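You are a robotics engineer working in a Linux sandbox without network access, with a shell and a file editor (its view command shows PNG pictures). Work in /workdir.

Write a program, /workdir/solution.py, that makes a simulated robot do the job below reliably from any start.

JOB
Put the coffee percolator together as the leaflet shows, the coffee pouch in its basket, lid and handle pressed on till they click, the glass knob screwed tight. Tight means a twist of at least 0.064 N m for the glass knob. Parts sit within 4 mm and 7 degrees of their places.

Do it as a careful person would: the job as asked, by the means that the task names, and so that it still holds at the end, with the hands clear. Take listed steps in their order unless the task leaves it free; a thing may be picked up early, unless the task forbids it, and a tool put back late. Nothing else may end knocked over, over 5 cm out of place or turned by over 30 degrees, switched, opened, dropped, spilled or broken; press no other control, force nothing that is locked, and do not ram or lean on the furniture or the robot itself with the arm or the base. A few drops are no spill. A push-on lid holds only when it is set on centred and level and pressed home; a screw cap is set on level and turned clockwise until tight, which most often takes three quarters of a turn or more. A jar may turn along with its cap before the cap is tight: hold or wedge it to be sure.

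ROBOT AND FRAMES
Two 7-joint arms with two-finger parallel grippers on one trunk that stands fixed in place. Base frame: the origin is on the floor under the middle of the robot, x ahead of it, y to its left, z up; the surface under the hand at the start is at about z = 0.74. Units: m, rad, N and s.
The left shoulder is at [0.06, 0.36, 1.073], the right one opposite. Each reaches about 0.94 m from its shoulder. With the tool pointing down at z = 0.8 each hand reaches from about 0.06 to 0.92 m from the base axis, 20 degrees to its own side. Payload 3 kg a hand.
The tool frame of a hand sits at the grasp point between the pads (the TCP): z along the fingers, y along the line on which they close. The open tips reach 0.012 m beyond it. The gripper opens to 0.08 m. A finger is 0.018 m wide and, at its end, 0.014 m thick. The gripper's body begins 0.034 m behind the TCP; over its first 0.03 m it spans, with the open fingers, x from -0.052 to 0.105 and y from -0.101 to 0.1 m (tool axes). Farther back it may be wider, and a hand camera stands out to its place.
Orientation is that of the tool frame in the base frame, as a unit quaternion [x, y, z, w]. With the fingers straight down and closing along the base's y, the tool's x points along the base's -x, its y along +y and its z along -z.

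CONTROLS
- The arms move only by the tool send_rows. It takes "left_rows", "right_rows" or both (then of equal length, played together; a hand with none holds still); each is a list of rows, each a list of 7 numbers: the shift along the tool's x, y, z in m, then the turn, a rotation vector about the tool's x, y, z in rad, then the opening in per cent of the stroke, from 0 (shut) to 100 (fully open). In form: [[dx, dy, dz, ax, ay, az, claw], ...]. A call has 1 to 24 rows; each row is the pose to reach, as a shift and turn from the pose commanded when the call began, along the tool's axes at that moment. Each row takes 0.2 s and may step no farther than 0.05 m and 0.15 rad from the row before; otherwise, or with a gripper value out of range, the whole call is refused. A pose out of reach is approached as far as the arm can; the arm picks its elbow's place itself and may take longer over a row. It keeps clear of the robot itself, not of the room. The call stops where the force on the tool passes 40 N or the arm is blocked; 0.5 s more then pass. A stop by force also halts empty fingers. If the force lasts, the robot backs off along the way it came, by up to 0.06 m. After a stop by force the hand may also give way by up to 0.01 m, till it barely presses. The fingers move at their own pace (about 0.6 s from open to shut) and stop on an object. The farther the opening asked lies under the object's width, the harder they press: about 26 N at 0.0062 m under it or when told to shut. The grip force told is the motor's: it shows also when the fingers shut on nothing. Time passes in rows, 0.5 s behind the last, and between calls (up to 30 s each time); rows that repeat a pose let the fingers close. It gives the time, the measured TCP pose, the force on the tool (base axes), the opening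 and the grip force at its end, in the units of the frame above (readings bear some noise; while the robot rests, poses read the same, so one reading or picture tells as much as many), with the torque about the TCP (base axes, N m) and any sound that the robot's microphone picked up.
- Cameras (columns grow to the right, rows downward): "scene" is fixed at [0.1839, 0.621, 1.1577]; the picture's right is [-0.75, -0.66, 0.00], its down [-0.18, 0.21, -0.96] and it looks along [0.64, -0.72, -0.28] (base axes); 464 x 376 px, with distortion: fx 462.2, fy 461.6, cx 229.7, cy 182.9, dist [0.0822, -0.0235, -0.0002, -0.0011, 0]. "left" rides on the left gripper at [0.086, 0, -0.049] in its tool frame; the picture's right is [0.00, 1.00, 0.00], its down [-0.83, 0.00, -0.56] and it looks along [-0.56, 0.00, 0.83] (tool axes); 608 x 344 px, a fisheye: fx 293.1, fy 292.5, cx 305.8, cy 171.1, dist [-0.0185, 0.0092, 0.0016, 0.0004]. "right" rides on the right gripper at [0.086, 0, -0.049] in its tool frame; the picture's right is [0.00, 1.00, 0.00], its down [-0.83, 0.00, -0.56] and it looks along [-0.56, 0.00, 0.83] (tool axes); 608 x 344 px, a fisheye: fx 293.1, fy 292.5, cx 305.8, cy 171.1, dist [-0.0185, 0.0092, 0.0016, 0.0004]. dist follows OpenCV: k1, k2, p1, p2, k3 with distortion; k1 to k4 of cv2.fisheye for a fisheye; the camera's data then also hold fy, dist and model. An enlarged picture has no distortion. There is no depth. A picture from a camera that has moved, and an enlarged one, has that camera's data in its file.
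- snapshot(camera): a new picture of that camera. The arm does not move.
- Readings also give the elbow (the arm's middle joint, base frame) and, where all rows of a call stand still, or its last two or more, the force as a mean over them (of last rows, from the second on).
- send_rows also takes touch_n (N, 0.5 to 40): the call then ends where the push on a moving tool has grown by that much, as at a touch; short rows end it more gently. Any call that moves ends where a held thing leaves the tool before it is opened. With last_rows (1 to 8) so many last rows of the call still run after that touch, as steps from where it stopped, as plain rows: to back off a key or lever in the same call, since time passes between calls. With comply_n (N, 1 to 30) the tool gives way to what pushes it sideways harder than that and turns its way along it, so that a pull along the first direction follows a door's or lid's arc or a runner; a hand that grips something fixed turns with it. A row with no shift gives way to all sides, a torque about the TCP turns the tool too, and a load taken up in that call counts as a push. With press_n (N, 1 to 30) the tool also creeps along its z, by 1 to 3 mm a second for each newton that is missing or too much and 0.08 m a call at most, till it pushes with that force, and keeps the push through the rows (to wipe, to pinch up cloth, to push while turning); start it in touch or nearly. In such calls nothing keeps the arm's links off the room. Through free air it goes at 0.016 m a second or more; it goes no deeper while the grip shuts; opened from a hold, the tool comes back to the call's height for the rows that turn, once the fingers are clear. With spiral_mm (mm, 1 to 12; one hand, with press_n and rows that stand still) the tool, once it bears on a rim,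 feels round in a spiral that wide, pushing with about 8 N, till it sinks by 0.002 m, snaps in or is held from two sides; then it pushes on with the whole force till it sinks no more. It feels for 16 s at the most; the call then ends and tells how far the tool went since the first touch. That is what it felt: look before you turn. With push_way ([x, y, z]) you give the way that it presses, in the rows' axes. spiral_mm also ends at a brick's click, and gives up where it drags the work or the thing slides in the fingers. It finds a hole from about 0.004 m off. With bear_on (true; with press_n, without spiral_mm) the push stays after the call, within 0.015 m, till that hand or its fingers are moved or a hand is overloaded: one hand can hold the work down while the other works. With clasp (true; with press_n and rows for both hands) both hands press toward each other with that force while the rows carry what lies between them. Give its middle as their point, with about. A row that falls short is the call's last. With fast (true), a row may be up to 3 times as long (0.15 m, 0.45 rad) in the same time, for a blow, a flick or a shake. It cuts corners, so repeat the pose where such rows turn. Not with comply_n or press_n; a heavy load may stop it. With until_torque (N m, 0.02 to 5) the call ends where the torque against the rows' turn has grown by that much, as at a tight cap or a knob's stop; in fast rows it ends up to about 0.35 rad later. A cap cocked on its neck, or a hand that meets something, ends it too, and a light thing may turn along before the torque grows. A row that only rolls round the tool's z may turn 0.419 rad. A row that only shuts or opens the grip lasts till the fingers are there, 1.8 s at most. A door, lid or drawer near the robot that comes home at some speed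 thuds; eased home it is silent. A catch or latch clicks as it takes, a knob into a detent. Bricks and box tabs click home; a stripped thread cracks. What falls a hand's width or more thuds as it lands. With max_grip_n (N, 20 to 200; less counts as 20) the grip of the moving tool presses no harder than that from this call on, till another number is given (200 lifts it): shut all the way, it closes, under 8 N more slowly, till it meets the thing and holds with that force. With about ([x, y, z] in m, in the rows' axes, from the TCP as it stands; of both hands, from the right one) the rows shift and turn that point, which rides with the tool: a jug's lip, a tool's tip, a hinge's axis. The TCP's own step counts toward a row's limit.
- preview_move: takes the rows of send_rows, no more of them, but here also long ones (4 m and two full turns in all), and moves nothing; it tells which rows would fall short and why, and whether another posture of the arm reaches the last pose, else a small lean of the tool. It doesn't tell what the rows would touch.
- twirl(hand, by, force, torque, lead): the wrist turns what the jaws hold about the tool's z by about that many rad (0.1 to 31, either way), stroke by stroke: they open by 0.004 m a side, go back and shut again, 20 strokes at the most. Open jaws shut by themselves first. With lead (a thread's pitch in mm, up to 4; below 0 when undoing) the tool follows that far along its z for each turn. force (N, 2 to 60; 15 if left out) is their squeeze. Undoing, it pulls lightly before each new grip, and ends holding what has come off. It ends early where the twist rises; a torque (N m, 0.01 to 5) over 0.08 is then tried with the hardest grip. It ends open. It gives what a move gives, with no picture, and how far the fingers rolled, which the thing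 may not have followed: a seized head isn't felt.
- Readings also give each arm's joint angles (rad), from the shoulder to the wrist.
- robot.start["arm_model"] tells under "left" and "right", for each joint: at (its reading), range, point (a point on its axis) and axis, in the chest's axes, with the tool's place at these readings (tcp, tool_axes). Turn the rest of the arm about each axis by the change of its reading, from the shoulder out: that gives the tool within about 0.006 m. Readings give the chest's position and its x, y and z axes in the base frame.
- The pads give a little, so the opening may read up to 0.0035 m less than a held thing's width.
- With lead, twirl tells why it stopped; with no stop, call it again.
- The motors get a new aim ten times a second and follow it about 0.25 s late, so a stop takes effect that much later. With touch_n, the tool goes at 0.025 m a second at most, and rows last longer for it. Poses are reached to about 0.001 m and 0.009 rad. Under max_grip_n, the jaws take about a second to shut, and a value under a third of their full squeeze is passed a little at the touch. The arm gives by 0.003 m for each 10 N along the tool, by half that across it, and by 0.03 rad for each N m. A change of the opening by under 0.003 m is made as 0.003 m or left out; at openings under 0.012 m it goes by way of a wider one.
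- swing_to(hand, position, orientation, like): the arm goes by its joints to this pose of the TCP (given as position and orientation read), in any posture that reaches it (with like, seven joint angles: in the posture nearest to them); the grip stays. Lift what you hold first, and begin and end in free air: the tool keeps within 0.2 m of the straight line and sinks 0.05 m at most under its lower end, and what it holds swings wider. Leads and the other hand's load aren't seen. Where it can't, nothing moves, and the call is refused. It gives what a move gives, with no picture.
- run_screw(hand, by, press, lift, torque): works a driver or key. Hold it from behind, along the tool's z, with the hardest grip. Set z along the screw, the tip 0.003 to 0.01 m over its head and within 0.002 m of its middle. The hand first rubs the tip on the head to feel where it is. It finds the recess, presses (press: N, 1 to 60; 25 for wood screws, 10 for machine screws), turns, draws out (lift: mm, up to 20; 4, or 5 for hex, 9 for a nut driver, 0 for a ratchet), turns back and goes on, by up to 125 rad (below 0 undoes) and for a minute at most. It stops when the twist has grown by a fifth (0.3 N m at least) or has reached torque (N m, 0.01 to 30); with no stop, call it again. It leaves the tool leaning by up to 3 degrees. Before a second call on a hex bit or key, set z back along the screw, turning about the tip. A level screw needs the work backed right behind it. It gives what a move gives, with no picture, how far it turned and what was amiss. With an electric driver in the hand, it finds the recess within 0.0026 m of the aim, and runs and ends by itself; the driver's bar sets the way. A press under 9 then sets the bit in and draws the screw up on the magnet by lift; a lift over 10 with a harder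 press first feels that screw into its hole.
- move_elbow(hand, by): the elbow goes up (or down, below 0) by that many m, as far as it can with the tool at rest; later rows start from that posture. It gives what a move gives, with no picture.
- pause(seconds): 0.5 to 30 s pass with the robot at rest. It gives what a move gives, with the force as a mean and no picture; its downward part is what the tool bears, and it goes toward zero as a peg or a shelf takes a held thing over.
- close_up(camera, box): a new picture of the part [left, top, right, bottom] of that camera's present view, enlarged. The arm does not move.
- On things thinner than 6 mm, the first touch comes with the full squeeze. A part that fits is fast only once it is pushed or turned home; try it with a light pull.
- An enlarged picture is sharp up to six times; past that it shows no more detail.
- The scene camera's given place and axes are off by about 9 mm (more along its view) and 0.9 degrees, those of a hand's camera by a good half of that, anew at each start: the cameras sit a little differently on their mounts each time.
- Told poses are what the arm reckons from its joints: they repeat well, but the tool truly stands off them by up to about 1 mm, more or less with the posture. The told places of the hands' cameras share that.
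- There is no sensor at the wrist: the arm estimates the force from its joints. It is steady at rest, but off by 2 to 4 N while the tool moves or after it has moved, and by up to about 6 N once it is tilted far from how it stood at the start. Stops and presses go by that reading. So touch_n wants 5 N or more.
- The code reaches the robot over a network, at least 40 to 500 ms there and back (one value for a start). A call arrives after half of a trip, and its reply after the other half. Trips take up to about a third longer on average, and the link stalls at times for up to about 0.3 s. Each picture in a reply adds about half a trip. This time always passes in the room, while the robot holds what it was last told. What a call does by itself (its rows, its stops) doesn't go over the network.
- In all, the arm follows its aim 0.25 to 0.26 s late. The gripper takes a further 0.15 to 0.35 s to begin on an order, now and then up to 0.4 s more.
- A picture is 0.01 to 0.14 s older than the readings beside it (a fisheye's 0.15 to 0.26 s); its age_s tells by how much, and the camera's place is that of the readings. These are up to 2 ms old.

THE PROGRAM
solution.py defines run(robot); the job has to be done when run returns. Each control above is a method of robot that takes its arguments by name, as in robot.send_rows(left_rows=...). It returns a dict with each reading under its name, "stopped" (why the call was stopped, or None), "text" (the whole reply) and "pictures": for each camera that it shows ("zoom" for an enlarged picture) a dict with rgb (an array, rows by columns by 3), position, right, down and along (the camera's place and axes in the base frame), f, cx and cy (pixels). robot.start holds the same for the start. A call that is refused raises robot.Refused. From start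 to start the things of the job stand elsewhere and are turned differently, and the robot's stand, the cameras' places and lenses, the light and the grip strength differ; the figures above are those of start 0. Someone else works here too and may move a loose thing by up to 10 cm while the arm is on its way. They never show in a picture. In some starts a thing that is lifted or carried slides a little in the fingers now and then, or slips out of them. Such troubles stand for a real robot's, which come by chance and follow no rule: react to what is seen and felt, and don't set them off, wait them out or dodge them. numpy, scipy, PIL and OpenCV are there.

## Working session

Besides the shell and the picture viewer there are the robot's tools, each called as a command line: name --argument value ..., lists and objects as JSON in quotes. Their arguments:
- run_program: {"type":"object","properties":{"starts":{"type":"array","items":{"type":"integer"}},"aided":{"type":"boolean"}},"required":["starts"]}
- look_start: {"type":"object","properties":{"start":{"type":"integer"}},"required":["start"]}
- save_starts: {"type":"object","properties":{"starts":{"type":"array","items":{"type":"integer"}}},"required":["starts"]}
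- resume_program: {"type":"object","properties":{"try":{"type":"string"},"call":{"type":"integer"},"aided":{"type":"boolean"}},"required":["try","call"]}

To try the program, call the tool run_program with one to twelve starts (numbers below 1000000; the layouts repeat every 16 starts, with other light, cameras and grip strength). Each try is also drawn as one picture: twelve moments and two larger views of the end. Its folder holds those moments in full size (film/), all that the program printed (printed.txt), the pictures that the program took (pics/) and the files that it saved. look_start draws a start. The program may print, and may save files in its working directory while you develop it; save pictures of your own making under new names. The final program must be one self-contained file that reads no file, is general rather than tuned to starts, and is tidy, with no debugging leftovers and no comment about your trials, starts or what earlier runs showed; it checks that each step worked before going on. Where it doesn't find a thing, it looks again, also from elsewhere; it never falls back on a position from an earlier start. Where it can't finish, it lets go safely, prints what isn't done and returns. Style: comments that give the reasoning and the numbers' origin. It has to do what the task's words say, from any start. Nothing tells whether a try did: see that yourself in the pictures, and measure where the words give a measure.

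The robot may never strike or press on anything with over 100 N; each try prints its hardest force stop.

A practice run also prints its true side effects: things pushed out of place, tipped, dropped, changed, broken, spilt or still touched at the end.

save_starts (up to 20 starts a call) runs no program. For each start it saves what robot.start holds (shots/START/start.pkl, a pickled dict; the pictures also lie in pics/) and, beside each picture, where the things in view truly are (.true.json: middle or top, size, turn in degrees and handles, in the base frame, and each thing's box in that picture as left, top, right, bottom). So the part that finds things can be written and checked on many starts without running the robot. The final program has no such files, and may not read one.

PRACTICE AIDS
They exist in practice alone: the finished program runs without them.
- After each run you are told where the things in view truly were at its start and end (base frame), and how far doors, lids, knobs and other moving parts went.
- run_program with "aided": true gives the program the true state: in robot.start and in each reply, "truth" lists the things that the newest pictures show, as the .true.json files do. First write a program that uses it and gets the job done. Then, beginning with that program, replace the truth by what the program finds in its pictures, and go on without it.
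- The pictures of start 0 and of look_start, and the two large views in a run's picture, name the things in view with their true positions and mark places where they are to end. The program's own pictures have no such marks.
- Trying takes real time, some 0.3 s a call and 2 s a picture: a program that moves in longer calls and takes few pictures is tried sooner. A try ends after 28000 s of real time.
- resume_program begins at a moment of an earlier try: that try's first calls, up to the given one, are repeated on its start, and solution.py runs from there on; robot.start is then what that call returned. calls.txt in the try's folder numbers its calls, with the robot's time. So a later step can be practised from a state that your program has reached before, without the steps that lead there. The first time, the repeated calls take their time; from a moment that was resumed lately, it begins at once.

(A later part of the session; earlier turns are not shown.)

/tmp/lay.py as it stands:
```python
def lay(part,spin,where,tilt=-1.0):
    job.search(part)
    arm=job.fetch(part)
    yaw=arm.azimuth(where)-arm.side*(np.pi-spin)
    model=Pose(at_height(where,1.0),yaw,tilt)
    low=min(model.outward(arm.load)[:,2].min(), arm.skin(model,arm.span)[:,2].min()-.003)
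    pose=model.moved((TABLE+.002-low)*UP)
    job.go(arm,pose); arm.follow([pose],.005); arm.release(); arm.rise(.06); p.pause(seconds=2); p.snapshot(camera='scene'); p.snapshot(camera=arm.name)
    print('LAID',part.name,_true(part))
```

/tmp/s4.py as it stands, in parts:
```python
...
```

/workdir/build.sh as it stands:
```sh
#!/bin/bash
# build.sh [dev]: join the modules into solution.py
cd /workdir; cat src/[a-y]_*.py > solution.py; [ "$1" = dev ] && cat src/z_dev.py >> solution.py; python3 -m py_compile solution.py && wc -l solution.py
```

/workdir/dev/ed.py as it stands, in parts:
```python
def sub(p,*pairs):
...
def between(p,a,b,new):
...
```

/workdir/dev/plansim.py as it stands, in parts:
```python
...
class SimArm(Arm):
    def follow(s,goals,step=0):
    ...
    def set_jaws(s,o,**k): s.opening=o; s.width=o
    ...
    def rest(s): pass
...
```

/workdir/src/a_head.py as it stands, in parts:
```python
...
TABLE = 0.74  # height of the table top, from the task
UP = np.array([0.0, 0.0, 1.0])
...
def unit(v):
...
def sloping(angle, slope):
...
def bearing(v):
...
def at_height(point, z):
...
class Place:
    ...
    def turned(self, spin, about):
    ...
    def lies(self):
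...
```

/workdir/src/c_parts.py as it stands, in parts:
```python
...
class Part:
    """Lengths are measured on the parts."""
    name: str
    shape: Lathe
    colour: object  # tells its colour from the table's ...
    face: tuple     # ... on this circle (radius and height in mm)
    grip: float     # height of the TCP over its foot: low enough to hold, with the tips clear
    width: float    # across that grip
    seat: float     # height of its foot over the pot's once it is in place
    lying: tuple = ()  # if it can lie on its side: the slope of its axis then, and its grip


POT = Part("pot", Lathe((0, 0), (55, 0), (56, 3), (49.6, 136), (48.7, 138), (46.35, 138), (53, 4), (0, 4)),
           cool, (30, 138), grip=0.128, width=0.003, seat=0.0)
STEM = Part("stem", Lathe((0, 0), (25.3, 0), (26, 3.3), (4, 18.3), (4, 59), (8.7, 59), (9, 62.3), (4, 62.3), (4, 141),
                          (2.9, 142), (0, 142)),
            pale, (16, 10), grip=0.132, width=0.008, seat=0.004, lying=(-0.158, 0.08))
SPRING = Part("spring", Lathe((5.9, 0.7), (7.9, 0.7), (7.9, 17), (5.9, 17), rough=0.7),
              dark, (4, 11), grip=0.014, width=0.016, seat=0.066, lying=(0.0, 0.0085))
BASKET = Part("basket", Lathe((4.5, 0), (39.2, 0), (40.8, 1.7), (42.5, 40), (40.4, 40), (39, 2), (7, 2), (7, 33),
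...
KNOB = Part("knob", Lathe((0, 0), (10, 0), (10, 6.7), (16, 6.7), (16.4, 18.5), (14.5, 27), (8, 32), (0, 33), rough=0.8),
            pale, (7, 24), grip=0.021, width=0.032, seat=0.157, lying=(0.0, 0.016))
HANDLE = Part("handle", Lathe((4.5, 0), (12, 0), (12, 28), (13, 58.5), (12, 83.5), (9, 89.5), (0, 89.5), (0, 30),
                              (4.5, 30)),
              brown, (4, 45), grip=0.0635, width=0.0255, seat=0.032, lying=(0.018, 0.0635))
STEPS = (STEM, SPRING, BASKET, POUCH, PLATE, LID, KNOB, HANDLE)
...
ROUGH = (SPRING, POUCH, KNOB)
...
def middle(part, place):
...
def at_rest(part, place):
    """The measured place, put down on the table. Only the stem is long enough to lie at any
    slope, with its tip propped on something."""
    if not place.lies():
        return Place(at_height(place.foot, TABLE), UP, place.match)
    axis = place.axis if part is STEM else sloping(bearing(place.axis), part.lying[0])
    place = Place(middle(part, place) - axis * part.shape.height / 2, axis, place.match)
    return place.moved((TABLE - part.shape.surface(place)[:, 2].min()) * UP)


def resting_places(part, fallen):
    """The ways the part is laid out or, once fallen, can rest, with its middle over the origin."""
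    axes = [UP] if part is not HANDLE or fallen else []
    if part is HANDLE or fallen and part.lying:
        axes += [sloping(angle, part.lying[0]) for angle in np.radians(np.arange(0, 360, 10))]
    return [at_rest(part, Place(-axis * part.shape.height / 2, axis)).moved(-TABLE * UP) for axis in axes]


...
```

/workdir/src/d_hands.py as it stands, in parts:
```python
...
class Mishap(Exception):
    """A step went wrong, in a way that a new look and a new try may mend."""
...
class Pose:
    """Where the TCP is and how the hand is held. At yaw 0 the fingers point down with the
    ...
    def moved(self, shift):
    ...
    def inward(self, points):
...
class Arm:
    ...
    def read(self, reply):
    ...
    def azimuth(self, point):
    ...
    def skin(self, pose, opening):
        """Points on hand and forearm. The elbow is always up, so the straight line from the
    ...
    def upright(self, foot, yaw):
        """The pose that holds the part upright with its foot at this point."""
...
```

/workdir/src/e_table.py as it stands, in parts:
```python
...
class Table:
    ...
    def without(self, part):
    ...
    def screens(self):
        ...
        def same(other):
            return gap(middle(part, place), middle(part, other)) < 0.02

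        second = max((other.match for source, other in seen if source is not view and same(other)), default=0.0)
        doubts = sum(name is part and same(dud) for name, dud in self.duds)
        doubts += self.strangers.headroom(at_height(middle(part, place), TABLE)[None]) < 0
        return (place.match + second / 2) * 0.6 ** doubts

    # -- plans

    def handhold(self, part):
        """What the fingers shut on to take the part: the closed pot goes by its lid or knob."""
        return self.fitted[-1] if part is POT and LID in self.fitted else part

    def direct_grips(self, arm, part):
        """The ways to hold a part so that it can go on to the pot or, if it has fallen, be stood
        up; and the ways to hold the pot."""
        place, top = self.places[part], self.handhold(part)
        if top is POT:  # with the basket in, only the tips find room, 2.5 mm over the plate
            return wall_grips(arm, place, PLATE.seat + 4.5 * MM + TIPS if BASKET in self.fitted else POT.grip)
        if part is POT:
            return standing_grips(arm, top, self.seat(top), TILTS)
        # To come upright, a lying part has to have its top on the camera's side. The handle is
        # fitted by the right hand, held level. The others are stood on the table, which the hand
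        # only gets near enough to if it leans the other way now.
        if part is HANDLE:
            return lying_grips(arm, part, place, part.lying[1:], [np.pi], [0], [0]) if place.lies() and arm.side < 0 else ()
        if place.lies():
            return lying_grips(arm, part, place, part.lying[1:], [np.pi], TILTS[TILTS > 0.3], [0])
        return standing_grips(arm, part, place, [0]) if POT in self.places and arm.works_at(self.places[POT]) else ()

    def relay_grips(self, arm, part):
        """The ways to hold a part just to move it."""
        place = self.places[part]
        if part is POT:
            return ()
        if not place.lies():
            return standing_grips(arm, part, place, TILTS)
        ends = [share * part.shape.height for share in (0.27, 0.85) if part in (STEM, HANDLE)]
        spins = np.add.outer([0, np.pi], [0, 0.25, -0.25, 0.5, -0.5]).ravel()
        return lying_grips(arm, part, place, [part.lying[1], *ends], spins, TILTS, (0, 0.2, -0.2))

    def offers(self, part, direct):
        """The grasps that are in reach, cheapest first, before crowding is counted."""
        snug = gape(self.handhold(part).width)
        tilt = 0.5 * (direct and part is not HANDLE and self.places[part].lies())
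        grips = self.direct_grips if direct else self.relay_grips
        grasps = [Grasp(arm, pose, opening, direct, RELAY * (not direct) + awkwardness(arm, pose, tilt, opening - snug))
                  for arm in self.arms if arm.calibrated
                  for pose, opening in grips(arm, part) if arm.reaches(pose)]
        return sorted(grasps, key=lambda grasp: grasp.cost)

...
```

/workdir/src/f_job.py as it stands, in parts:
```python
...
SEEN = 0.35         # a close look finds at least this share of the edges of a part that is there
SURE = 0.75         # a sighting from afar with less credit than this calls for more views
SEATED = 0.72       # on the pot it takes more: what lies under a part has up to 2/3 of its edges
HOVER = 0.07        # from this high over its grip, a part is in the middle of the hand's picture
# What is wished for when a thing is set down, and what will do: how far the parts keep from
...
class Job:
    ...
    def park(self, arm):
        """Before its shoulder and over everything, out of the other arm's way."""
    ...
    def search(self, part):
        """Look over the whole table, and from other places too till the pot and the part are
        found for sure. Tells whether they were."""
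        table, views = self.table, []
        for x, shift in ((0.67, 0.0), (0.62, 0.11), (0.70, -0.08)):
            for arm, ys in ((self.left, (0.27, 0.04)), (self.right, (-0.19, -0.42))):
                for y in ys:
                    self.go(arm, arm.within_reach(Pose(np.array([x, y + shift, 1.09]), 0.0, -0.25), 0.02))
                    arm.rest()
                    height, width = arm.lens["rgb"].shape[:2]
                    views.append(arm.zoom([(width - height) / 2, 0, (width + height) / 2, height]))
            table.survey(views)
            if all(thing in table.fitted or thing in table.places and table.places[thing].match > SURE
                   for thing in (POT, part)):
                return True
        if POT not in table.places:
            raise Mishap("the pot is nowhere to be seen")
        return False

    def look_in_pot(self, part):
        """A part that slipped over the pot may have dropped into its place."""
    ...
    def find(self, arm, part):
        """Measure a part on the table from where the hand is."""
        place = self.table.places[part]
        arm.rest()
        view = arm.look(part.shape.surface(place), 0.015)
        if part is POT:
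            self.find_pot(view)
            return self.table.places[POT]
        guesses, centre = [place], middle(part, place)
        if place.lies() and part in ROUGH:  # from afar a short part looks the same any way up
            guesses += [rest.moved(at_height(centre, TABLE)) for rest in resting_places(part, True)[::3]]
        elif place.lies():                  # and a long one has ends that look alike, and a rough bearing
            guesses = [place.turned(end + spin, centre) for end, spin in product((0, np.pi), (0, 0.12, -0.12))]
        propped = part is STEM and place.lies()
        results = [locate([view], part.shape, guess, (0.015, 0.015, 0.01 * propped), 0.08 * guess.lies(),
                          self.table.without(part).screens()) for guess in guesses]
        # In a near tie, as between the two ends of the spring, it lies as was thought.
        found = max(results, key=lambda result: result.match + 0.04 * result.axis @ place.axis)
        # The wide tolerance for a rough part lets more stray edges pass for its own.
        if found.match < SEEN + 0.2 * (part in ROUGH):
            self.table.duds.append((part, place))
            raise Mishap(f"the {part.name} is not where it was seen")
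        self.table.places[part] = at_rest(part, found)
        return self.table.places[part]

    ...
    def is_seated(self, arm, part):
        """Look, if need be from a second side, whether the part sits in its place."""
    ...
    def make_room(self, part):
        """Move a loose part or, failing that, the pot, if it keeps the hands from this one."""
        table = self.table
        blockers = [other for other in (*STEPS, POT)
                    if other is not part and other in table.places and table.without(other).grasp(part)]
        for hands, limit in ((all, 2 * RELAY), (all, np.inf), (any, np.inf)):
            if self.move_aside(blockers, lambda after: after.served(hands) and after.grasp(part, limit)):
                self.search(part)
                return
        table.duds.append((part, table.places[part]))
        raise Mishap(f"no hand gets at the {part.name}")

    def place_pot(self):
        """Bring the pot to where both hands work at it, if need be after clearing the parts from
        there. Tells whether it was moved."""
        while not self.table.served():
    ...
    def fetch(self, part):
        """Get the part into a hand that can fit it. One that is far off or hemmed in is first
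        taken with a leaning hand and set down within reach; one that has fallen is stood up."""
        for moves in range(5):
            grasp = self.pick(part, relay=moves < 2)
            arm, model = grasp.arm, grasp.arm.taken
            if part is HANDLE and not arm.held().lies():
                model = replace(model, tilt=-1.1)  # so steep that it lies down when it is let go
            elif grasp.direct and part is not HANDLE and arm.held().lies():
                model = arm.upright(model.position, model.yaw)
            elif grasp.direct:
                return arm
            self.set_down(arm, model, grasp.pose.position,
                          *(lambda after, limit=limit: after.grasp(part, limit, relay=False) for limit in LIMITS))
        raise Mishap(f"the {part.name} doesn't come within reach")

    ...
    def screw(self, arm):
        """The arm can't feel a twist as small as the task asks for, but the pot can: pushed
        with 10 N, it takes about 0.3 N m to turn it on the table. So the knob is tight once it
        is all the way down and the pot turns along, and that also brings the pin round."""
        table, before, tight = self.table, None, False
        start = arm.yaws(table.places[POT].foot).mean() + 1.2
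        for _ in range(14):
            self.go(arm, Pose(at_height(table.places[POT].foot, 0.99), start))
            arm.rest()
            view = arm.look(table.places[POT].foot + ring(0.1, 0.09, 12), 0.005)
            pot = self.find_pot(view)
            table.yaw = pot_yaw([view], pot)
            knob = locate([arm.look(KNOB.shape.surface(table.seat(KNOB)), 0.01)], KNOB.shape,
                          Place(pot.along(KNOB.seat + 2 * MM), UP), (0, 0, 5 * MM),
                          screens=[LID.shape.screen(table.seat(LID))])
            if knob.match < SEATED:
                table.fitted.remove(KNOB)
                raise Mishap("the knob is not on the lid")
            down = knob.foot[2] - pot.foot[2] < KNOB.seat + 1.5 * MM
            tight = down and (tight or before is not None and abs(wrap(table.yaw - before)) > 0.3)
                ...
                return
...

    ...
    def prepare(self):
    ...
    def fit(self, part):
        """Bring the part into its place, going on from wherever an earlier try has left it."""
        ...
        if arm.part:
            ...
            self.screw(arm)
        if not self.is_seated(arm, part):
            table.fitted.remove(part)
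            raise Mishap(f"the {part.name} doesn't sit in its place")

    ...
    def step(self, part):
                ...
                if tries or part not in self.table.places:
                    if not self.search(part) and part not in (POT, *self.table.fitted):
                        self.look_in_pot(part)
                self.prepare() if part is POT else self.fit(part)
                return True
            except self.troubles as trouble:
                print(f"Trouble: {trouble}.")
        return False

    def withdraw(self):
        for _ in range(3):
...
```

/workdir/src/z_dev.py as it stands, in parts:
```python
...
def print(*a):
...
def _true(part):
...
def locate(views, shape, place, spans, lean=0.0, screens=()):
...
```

View /tmp/a.png

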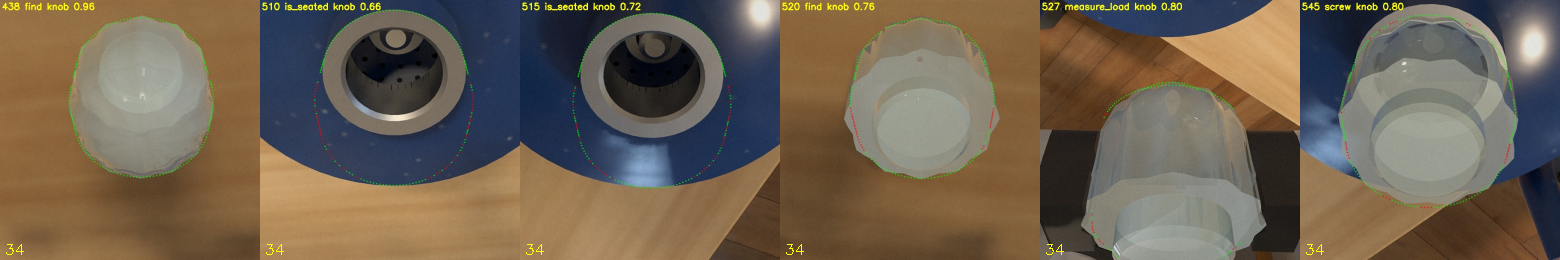

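```bash
cd /workdir && for w in "is_seated knob" "screw knob" "find knob" "measure_load knob" "is_seated spring" "is_seated pouch" "is_seated handle" "is_seated stem" "is_seated basket" "is_seated plate" "is_seated lid"; do echo "$w: $(grep -h "see $w" runs/026_*/dev.txt runs/030_*/dev.txt | grep -o ' m[01]\.[0-9]*' | sort | tr -d '\n' | cut -c1-150)"; done; grep -h survey runs/030_*/dev.txt runs/026_*/dev.txt | grep -v " lid " | grep -o "pot [0-9.]*" | sort | uniq -c | tr '\n' ' '; grep -E "seated|FIT" runs/030_start34/dev.txt | grep -v see | cut -c1-80
cat > /tmp/s5.py <<'E'
def snap(tag):
    p.pause(seconds=2); p.snapshot(camera='scene'); p.snapshot(camera='right'); t=_true(KNOB); print(tag,t['centre'],t['tilt'],t['yaw']); return t
arm=job.right
def take(tilt,yaw=None):
    t=_true(KNOB); c=np.array(t['centre']); yaw=arm.azimuth(c)+1.2 if yaw is None else yaw
    pose=Pose(at_height(c,.757+.009*abs(np.sin(tilt))),yaw,tilt)
    arm.follow([arm.pose.moved(.05*UP),pose.moved(.06*UP)]); arm.set_jaws(.06); arm.follow([pose],.01); arm.set_jaws(0); arm.follow([pose.moved(.05*UP)]); return pose
job.park(job.left); arm.follow([Pose(np.array([.66,-.27,1.0]),0.0)]); snap('start')
pose=take(.45)
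W=np.array([.70,-.30,.7575])
for tilt in (-np.pi/2,):
    q=Pose(W,pose.yaw,.45+tilt); low=arm.skin(q,.032)[:,2].min(); print('low',low); q=q.moved(max(0,.742-low)*UP)
    arm.follow([q.moved(.05*UP)]); arm.follow([q],.005); snap('held'); arm.set_jaws(.05); snap('let go'); arm.follow([q.moved(.08*UP)],.01); snap('laid')
E
python3 dev/mkres.py 030_start34 300 /tmp/s5.py
```

```text
is_seated knob:  m0.92 m0.93 m0.94 m0.94 m0.95 m0.95 m0.95 m0.95 m0.96 m0.96 m0.96 m0.96 m0.96 m0.97 m0.97 m0.97 m0.97 m0.97 m0.97 m0.97 m0.98 m0.98 m0.98
screw knob:  m0.77 m0.80 m0.81 m0.82 m0.83 m0.84 m0.84 m0.85 m0.85 m0.85 m0.86 m0.87 m0.87 m0.88 m0.88 m0.88 m0.88 m0.88 m0.88 m0.89 m0.89 m0.89 m0.90 m0.90 m0.90
find knob:  m0.87 m0.92 m0.92 m0.94 m0.95 m0.95 m0.96 m0.96 m0.96 m0.97 m0.97 m0.97 m0.97 m0.98 m0.98 m0.98 m0.98 m0.98 m0.98 m0.98 m0.98 m0.98 m0.98 m0.98 m0.99
measure_load knob:  m0.65 m0.69 m0.72 m0.73 m0.75 m0.78 m0.79 m0.82 m0.82 m0.82 m0.83 m0.84 m0.85 m0.86 m0.86 m0.87 m0.87 m0.88 m0.89 m0.93 m0.93 m0.94 m0.96
is_seated spring:  m0.94 m0.94 m0.94 m0.94 m0.94 m0.95 m0.95 m0.95 m0.95 m0.95 m0.96 m0.96 m0.96 m0.96 m0.96 m0.96 m0.96 m0.96 m0.96 m0.97 m0.97 m0.97 m0.97
is_seated pouch:  m0.87 m0.90 m0.90 m0.90 m0.90 m0.90 m0.90 m0.90 m0.90 m0.90 m0.90 m0.90 m0.90 m0.92 m0.92 m0.92 m0.92 m0.93 m0.93 m0.93 m0.94 m0.94 m0.94
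is_seated handle:  m0.17 m0.21 m0.24 m0.34 m0.74 m0.78 m0.79 m0.79 m0.79 m0.80 m0.80 m0.81 m0.81 m0.82 m0.83 m0.83 m0.84 m0.84 m0.85 m0.86 m0.86 m0.88 m0.88 m0.88
is_seated stem:  m0.91 m0.93 m0.93 m0.93 m0.93 m0.93 m0.93 m0.94 m0.94 m0.94 m0.94 m0.94 m0.94 m0.94 m0.94 m0.94 m0.94 m0.94 m0.95 m0.95 m0.95 m0.95 m0.95 m0.96
is_seated basket:  m0.87 m0.88 m0.88 m0.88 m0.89 m0.89 m0.89 m0.90 m0.90 m0.91 m0.91 m0.91 m0.91 m0.92 m0.92 m0.92 m0.92 m0.93 m0.93 m0.93 m0.93 m0.94 m0.96
is_seated plate:  m0.86 m0.90 m0.91 m0.92 m0.92 m0.93 m0.93 m0.93 m0.94 m0.94 m0.94 m0.94 m0.95 m0.95 m0.96 m0.96 m0.96 m0.97 m0.97 m0.98 m0.98 m0.98 m0.98
is_seated lid:  m0.75 m0.80 m0.80 m0.81 m0.81 m0.81 m0.82 m0.82 m0.82 m0.82 m0.82 m0.82 m0.82 m0.82 m0.82 m0.83 m0.83 m0.83 m0.83 m0.83 m0.85 m0.86 m0.86
      1 pot 0.55       6 pot 0.57       3 pot 0.58       3 pot 0.59       1 pot 0.62       6 pot 0.63       3 pot 0.64       1 pot 0.66       1 pot 0.70       3 pot 0.71       1 pot 0.72       2 pot 0.73       2 pot 0.74       2 pot 0.75       2 pot 0.76       1 pot 0.77       1 pot 0.78       1 pot 0.79       1 pot 0.80       1 pot 0.81       1 pot 0.83       2 pot 0.84       2 pot 0.87 [90 196s] === FIT stem
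[118 255s] seated stem True {'centre': [0.659, -0.088, 0.815], 'tilt': 0, 'foot_
[118 255s] === FIT spring
[162 352s] seated spring True {'centre': [0.659, -0.088, 0.815], 'tilt': 0, 'foo
[162 352s] === FIT basket
[188 397s] seated basket True {'centre': [0.659, -0.087, 0.844], 'tilt': 0, 'foo
[188 397s] === FIT pouch
[215 444s] seated pouch True {'centre': [0.66, -0.088, 0.84], 'tilt': 0, 'foot_t
[215 444s] === FIT plate
[244 500s] seated plate True {'centre': [0.659, -0.087, 0.872], 'tilt': 0, 'foot
[244 500s] === FIT lid
[270 545s] seated lid True {'centre': [0.659, -0.088, 0.887], 'tilt': 0, 'foot_t
[270 545s] === FIT knob
[369 736s] seated knob True {'centre': [0.661, -0.09, 0.913], 'tilt': 0, 'foot_t
[369 736s] === FIT handle
[410 838s] seated handle True {'centre': [0.64, -0.174, 0.817], 'tilt': 0, 'foot
1846 solution.py
dict_keys(['right', 'left']) ['stem', 'spring', 'basket', 'pouch', 'plate', 'lid']
```

resume_program --try "030_start34" --call 270 --aided true

```text
start 34: the program ran to its end; ended at 571 s after 13 calls; force stops 0; side effects: perc knob is still touched; perc lid is still touched; picture: runs/036_start34/film.png
truly, at the start (base frame, m): percolator pot middle [0.695, -0.063, 0.809], turned -7.0 degrees; pump stem middle [0.767, 0.091, 0.811], turned -100.0 degrees; basket spring middle [0.845, -0.007, 0.749], turned -70.0 degrees; coffee basket middle [0.691, 0.241, 0.76], turned -136.0 degrees; coffee pouch middle [0.606, 0.067, 0.753], turned -77.0 degrees; spreader plate middle [0.807, -0.446, 0.748], turned 122.0 degrees; percolator lid middle [0.812, -0.249, 0.756], turned 86.0 degrees; glass knob middle [0.712, -0.261, 0.756], turned 53.0 degrees; wooden handle middle [0.616, -0.388, 0.753], turned -23.0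 degrees
truly, at the end (base frame, m): percolator pot middle [0.663, -0.082, 0.809], turned -6.0 degrees; pump stem middle [0.664, -0.081, 0.815], turned -24.0 degrees; spreader plate middle [0.664, -0.081, 0.872], turned 63.0 degrees; percolator lid middle [0.665, -0.082, 0.887], turned 24.0 degrees; glass knob middle [0.705, -0.301, 0.833], turned 3.0 degrees; wooden handle middle [0.616, -0.388, 0.753], turned -23.0 degrees; cider spice tin middle [0.85, -0.62, 0.749], turned -90.0 degrees; leaflet middle [1.042, -0.072, 0.873], turned -103.0 degrees; burner grate middle [0.735, 0.728, 0.965], turned 0.0 degrees; burner cap middle [0.734, 0.728, 0.954], turned 0.0 degrees
truly, parts that move: red gift box left inner wall turns from 90 (shut) to 0 (open) degrees: -0 at the start, -0 to -0 on the way, -0 at the end; red gift box left wall top turns from 90 (shut) to 0 (open) degrees: -0 at the start, -0 to -0 on the way, -0 at the end; red gift box left back ear turns from 90 (shut) to 0 (open) degrees: 0 at the start, 0 to 0 on the way, 0 at the end; red gift box left lid wing turns from 90 (shut) to 0 (open) degrees: 0 at the start, 0 to 0 on the way, 0 at the end; red gift box left outer wall turns from 90 (shut) to 0 (open) degrees: -0 at the start, -0 to -0 on the way, -0 at the end; red gift box left front ear turns from 90 (shut) to 0 (open) degrees: -0 at the start, -0 to -0 on the way, -0 at the end
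start [0.712, -0.261, 0.756] 0 53.0
low 0.7275793744397383
Traceback (most recent call last):
  File "solution.py", line 1864, in run
    exec("def snap(tag):\n    p.pause(seconds=2); p.snapshot(camera='scene'); p.snapshot(camera='right'); t=_true(KNOB); print(tag,t['centre'],t['tilt'],t['yaw']); return t\narm=job.right\ndef take(ti
    ~~~~^^^^^^^^^^^^^^^^^^^^^^^^^^^^^^^^^^^^^^^^^^^^^^^^^^^^^^^^^^^^^^^^^^^^^^^^^^^^^^^^^^^^^^^^^^^^^^^^^^^^^^^^^^^^^^^^^^^^^^^^^^^^^^^^^^^^^^^^^^^^^^^^^^^^^^^^^^^^^^^^^^^^^^^^^^^^^^^^^^^^^^^^^^^^^^^^
  File "<string>", line 13, in <module>
  File "solution.py", line 730, in follow
    raise Mishap(f"the {self.name} arm stopped: {stopped}")
<run_path>.Mishap: the right arm stopped: stopped in row 16 (right hand): the arm was blocked (forearm on something outside); the commanded pose is now the measured one
```

```bash
cd /workdir && cat > /tmp/s5.py <<'E'
def snap(tag):
    p.pause(seconds=2); p.snapshot(camera='scene'); p.snapshot(camera='right'); t=_true(KNOB); print(tag,t['centre'],t['tilt'],t['yaw']); return t
arm=job.right
job.park(job.left); arm.follow([Pose(np.array([.66,-.27,1.0]),0.0)]); t=snap('start')
rng=np.random.default_rng(1)
for k in range(14):
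    c=np.array(t['centre']); 
    if not(.56<c[0]<.86 and -.5<c[1]<-.2): break
    pose=Pose(at_height(c,.761),0.0)
    arm.follow([Pose(at_height(arm.pose.position,.95),0.0),pose.moved(.19*UP),pose.moved(.06*UP)]); arm.set_jaws(.05); arm.follow([pose],.01); arm.set_jaws(0)
    h=(.04,.08,.12,.16,.19)[k%5]; v=(.0,.02)[k%2]
    way=unit(np.array([.73,-.31,0])-at_height(c,0)+1e-4)
    top=pose.moved(h*UP); arm.follow([top.moved(-3*v*way)])
    rows=[[*arm.pose.inward(top.position+(i-2)*v*way),0,0,0,0 if i<1 else 50] for i in range(6)]
    arm.opening=.04; arm.read(p.send_rows(right_rows=np.array(rows).tolist()))
    arm.follow([Pose(np.array([.72,-.31,1.0]),0.0)])
    t=snap('from %d h %.2f v %.2f'%(t['tilt'],h,v))
E
python3 dev/mkres.py 030_start34 300 /tmp/s5.py
```

```text
1846 solution.py
dict_keys(['right', 'left']) ['stem', 'spring', 'basket', 'pouch', 'plate', 'lid']
```

resume_program --try "030_start34" --call 270 --aided true

```text
start 34: the program ran to its end; ended at 672 s after 77 calls; force stops 0; side effects: none; picture: runs/037_start34/film.png
truly, at the start (base frame, m): percolator pot middle [0.695, -0.063, 0.809], turned -7.0 degrees; pump stem middle [0.767, 0.091, 0.811], turned -100.0 degrees; basket spring middle [0.845, -0.007, 0.749], turned -70.0 degrees; coffee basket middle [0.691, 0.241, 0.76], turned -136.0 degrees; coffee pouch middle [0.606, 0.067, 0.753], turned -77.0 degrees; spreader plate middle [0.807, -0.446, 0.748], turned 122.0 degrees; percolator lid middle [0.812, -0.249, 0.756], turned 86.0 degrees; glass knob middle [0.712, -0.261, 0.756], turned 53.0 degrees; wooden handle middle [0.616, -0.388, 0.753], turned -23.0 degrees
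truly, at the end (base frame, m): percolator pot middle [0.632, -0.045, 0.809], turned 0.0 degrees; pump stem middle [0.635, -0.046, 0.815], turned -18.0 degrees; spreader plate middle [0.635, -0.045, 0.872], turned 69.0 degrees; percolator lid middle [0.634, -0.045, 0.887], turned 30.0 degrees; glass knob middle [0.678, -0.15, 0.757], turned -13.0 degrees; wooden handle middle [0.616, -0.388, 0.753], turned -23.0 degrees; cider spice tin middle [0.85, -0.62, 0.749], turned -90.0 degrees; burner grate middle [0.735, 0.728, 0.965], turned 0.0 degrees; burner cap middle [0.734, 0.728, 0.954], turned 0.0 degrees; leaflet middle [1.042, -0.072, 0.873], turned -103.0 degrees
truly, parts that move: red gift box left inner wall turns from 90 (shut) to 0 (open) degrees: -0 at the start, -0 to -0 on the way, -0 at the end
start [0.712, -0.261, 0.756] 0 53.0
from 0 h 0.04 v 0.00 [0.712, -0.261, 0.756] 0 53.0
from 0 h 0.08 v 0.02 [0.71, -0.254, 0.756] 0 53.0
from 0 h 0.12 v 0.00 [0.71, -0.253, 0.756] 0 53.0
from 0 h 0.16 v 0.02 [0.706, -0.24, 0.756] 0 52.0
from 0 h 0.19 v 0.00 [0.705, -0.239, 0.756] 0 52.0
from 0 h 0.04 v 0.02 [0.699, -0.218, 0.756] 0 53.0
from 0 h 0.08 v 0.00 [0.678, -0.15, 0.757] 140 -13.0
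```

```bash
cd /workdir && cat > /tmp/e1.py <<'E'
exec(open('/workdir/dev/ed.py').read())
sub('c_parts.py','''    lying: tuple = ()  # if it can lie on its side: the slope of its axis then, and its grip
''','''    slopes: tuple = ()  # of its axis, in the ways that it can lie on the table
    waist: float = 0.0  # how far from its foot it is taken then
''','lying=(-0.158, 0.08))','slopes=(-0.158,), waist=0.08)','lying=(0.0, 0.0085))','slopes=(0.0,), waist=0.0085)',
'lying=(0.0, 0.016))','slopes=(0.73, 0.0, -0.87, -1.56), waist=0.016)','lying=(0.018, 0.0635))','slopes=(0.018,), waist=0.0635)',
'''    axis = place.axis if part is STEM else sloping(bearing(place.axis), part.lying[0])
''','''    slope = min(part.slopes, key=lambda slope: abs(slope - np.arcsin(place.axis[2])))
    axis = place.axis if part is STEM else sloping(bearing(place.axis), slope)
''','''    if part is HANDLE or fallen and part.lying:
        axes += [sloping(angle, part.lying[0]) for angle in np.radians(np.arange(0, 360, 10))]
''','''    if part is HANDLE or fallen:
        angles = np.radians(np.arange(0, 360, 30 if part in ROUGH else 10))
        axes += [sloping(angle, slope) for angle, slope in product(angles, part.slopes)]
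''')
s=open('/workdir/src/e_table.py').read()
s=s.replace('part.lying[1:]','[part.waist]').replace('part.lying[1]','part.waist').replace('tilt = 0.5 * (direct','tilt = 0.6 * (direct')
open('/workdir/src/e_table.py','w').write(s)
between('f_job.py','        guesses, centre = [place], middle(part, place)','        # The wide tolerance for a rough','''        centre, screens = middle(part, place), self.table.without(part).screens()
        spans = (0.015, 0.015, 0.01 if part is STEM and place.lies() else 0.0)

        def best(guesses):
            """In a near tie, as between the two ends of the spring, it lies as was thought."""
            return max((locate([view], part.shape, guess, spans, 0.08 * guess.lies(), screens) for guess in guesses),
                       key=lambda result: result.match + 0.03 * result.axis @ place.axis)

        # From afar, a long part has ends that look alike and a rough bearing, and a short one
        # looks the same any way up.
        spins = np.add.outer([0, np.pi], [0, 0.12, -0.12]).ravel() if place.lies() else [0]
        found = best(place.turned(spin, centre) for spin in spins)
        if part in (SPRING, KNOB) and (found.match < 0.86 or place.lies()):
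            found = best([found, *(rest.moved(at_height(centre, TABLE)) for rest in resting_places(part, True))])
''')
sub('f_job.py','''                model = arm.upright(model.position, model.yaw)
''','''                model = arm.upright(model.position, model.yaw)
                if part is KNOB:  # it may lie head down, and one move rights it by a quarter turn
                    model = replace(model, tilt=max(model.tilt, arm.taken.tilt - np.pi / 2))
''','''SEATED = 0.72       # on the pot it takes more: what lies under a part has up to 2/3 of its edges
''','''SEATED = 0.8        # on the pot it takes more: what lies under a part has up to 0.7 of its edges
''','''            if knob.match < SEATED:
                table.fitted.remove(KNOB)
''','''            if knob.match < 0.7:
''','''        if not self.is_seated(arm, part):
            table.fitted.remove(part)
''','''        if not self.is_seated(arm, part):
''','''                print(f"Trouble: {trouble}.")
        return False''','''                print(f"Trouble: {trouble}.")
                if part in self.table.fitted:
                    self.table.fitted.remove(part)
        return False''','''            if all(thing in table.fitted or thing in table.places and table.places[thing].match > SURE
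                   for thing in (POT, part)):
                return True
        if POT not in table.places:
            raise Mishap("the pot is nowhere to be seen")
        return False
''','''            if table.sure_of(POT) and table.sure_of(part):
                break
        if POT not in table.places:
            raise Mishap("the pot is nowhere to be seen")
''','''found for sure. Tells whether they were."""''','''found for sure."""''',
'''                    if not self.search(part) and part not in (POT, *self.table.fitted):
                        self.look_in_pot(part)
                self.prepare() if part is POT else self.fit(part)
''','''                    self.search(part)
                    if part is not POT and not self.table.sure_of(part):
                        self.look_in_pot(part)
                if part is POT:
                    self.prepare()
                else:
                    self.fit(part)
''','''SURE = 0.75         # a sighting from afar with less credit than this calls for more views
''','')
sub('e_table.py','''    # -- plans
''','''    def sure_of(self, part):
        """Whether it was sighted well enough. Nothing else looks like the pot, even with its lid on."""
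        return part in self.places and self.places[part].match > (0.5 if part is POT else 0.75)

    # -- plans
''')
E
python3 /tmp/e1.py; grep -n "lying" src/*.py | grep -v "lying_grips\|#"; grep -h "see find spring" runs/026_*/dev.txt runs/030_*/dev.txt | grep "tilt 0" | grep -o ' m[01]\.[0-9]*' | sort | tr -d '\n'
cat /tmp/lay.py > /tmp/s4.py; echo 'lay(KNOB,.5,np.array([.74,-.3,0]),-1.3); go_on(1)' >> /tmp/s4.py; python3 dev/mkres.py 030_start34 300 /tmp/s4.py
```

```text
 m0.14 m0.19 m0.26 m0.91 m0.92 m0.92 m0.92 m0.92 m0.92 m0.92 m0.93 m0.93 m0.93 m0.93 m0.93 m0.93 m0.93 m0.93 m0.93 m0.94 m0.94 m0.94 m0.94 m0.94 m0.94 m0.94 m0.94 m0.95 m0.95 m0.95 m0.95 m0.95 m0.96 m0.96 m0.96 m0.96 m0.97 m0.971860 solution.py
dict_keys(['right', 'left']) ['stem', 'spring', 'basket', 'pouch', 'plate', 'lid']
```

resume_program --try "030_start34" --call 270 --aided true

```text
start 34: the program ran to its end; ended at 621 s after 31 calls; force stops 0; side effects: perc knob is still touched; picture: runs/038_start34/film.png
truly, at the start (base frame, m): percolator pot middle [0.695, -0.063, 0.809], turned -7.0 degrees; pump stem middle [0.767, 0.091, 0.811], turned -100.0 degrees; basket spring middle [0.845, -0.007, 0.749], turned -70.0 degrees; coffee basket middle [0.691, 0.241, 0.76], turned -136.0 degrees; coffee pouch middle [0.606, 0.067, 0.753], turned -77.0 degrees; spreader plate middle [0.807, -0.446, 0.748], turned 122.0 degrees; percolator lid middle [0.812, -0.249, 0.756], turned 86.0 degrees; glass knob middle [0.712, -0.261, 0.756], turned 53.0 degrees; wooden handle middle [0.616, -0.388, 0.753], turned -23.0 degrees
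truly, at the end (base frame, m): percolator pot middle [0.657, -0.088, 0.809], turned -8.0 degrees; percolator lid middle [0.659, -0.088, 0.887], turned 21.0 degrees; glass knob middle [0.743, -0.302, 0.809], turned -122.0 degrees; wooden handle middle [0.616, -0.388, 0.753], turned -23.0 degrees; cider spice tin middle [0.85, -0.62, 0.749], turned -90.0 degrees; leaflet middle [1.042, -0.072, 0.873], turned -103.0 degrees; burner grate middle [0.735, 0.728, 0.965], turned 0.0 degrees; burner cap middle [0.734, 0.728, 0.954], turned 0.0 degrees
Traceback (most recent call last):
  File "solution.py", line 1878, in run
    exec("def lay(part,spin,where,tilt=-1.0):\n    job.search(part)\n    arm=job.fetch(part)\n    yaw=arm.azimuth(where)-arm.side*(np.pi-spin)\n    model=Pose(at_height(where,1.0),yaw,tilt)\n    low=m
    ~~~~^^^^^^^^^^^^^^^^^^^^^^^^^^^^^^^^^^^^^^^^^^^^^^^^^^^^^^^^^^^^^^^^^^^^^^^^^^^^^^^^^^^^^^^^^^^^^^^^^^^^^^^^^^^^^^^^^^^^^^^^^^^^^^^^^^^^^^^^^^^^^^^^^^^^^^^^^^^^^^^^^^^^^^^^^^^^^^^^^^^^^^^^^^^^^^^^
  File "<string>", line 10, in <module>
  File "<string>", line 8, in lay
  File "solution.py", line 733, in follow
    raise Mishap(f"the {self.name} arm stopped: {stopped}")
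<run_path>.Mishap: the right arm stopped: stopped in row 10 (right hand): the arm was blocked (forearm on something outside); the commanded pose is now the measured one
```

```bash
cd /workdir && cat /tmp/lay.py > /tmp/s4.py; echo 'lay(KNOB,np.pi+1.7,np.array([.77,-.3,0]),-1.3); go_on(1)' >> /tmp/s4.py; python3 dev/mkres.py 030_start34 300 /tmp/s4.py
```

```text
1860 solution.py
dict_keys(['right', 'left']) ['stem', 'spring', 'basket', 'pouch', 'plate', 'lid']
```

resume_program --try "030_start34" --call 270 --aided true

```text
start 34: the program ran to its end; ended at 3221 s after 987 calls; force stops 0; side effects: none; picture: runs/039_start34/film.png
truly, at the start (base frame, m): percolator pot middle [0.695, -0.063, 0.809], turned -7.0 degrees; pump stem middle [0.767, 0.091, 0.811], turned -100.0 degrees; basket spring middle [0.845, -0.007, 0.749], turned -70.0 degrees; coffee basket middle [0.691, 0.241, 0.76], turned -136.0 degrees; coffee pouch middle [0.606, 0.067, 0.753], turned -77.0 degrees; spreader plate middle [0.807, -0.446, 0.748], turned 122.0 degrees; percolator lid middle [0.812, -0.249, 0.756], turned 86.0 degrees; glass knob middle [0.712, -0.261, 0.756], turned 53.0 degrees; wooden handle middle [0.616, -0.388, 0.753], turned -23.0 degrees
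truly, at the end (base frame, m): percolator pot middle [0.669, -0.076, 0.809], turned -27.0 degrees; percolator lid middle [0.671, -0.077, 0.887], turned 3.0 degrees; glass knob middle [0.671, -0.077, 0.915], turned -156.0 degrees; wooden handle middle [0.616, -0.388, 0.753], turned -23.0 degrees; burner grate middle [0.735, 0.728, 0.965], turned 0.0 degrees; burner cap middle [0.734, 0.728, 0.954], turned 0.0 degrees
truly, parts that move: red gift box left inner wall turns from 90 (shut) to 0 (open) degrees: -0 at the start, -0 to -0 on the way, -0 at the end; red gift box left wall top turns from 90 (shut) to 0 (open) degrees: -0 at the start, -0 to -0 on the way, -0 at the end; red gift box left lid wing turns from 90 (shut) to 0 (open) degrees: 0 at the start, 0 to 0 on the way, 0 at the end; red gift box left back ear turns from 90 (shut) to 0 (open) degrees: 0 at the start, 0 to 0 on the way, 0 at the end; red gift box left outer wall turns from 90 (shut) to 0 (open) degrees: -0 at the start, -0 to -0 on the way, -0 at the end; red gift box lid turns from 90 (shut) to 0 (open) degrees: -0 at the start, -0 to -0 on the way, -0 at the end; red gift box tuck flap turns from 90 (shut) to 0 (open) degrees: -0 at the start, -0 to -0 on the way, -0 at the end; red gift box left front ear turns from 90 (shut) to 0 (open) degrees: -0 at the start, -0 to -0 on the way, -0 at the end
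LAID knob {'name': 'glass knob', 'centre': [0.768, -0.325, 0.756], 'size': [0.032, 0.032, 0.033], 'yaw': 42.0, 'tilt': 180, 'foot_top_z': [0.74, 0.773]}
Trouble: the knob doesn't keep still.
Trouble: the knob doesn't get tight.
Trouble: the right hand met something on its way down.
Trouble: the knob doesn't keep still.
Trouble: the right hand met something on its way down.
Trouble: the knob doesn't keep still.
Trouble: the knob doesn't keep still.
Trouble: the right hand met something on its way down.
Trouble: the knob doesn't keep still.
Trouble: the knob doesn't keep still.
Trouble: the knob doesn't keep still.
Trouble: the knob doesn't keep still.
FAILED knob
```

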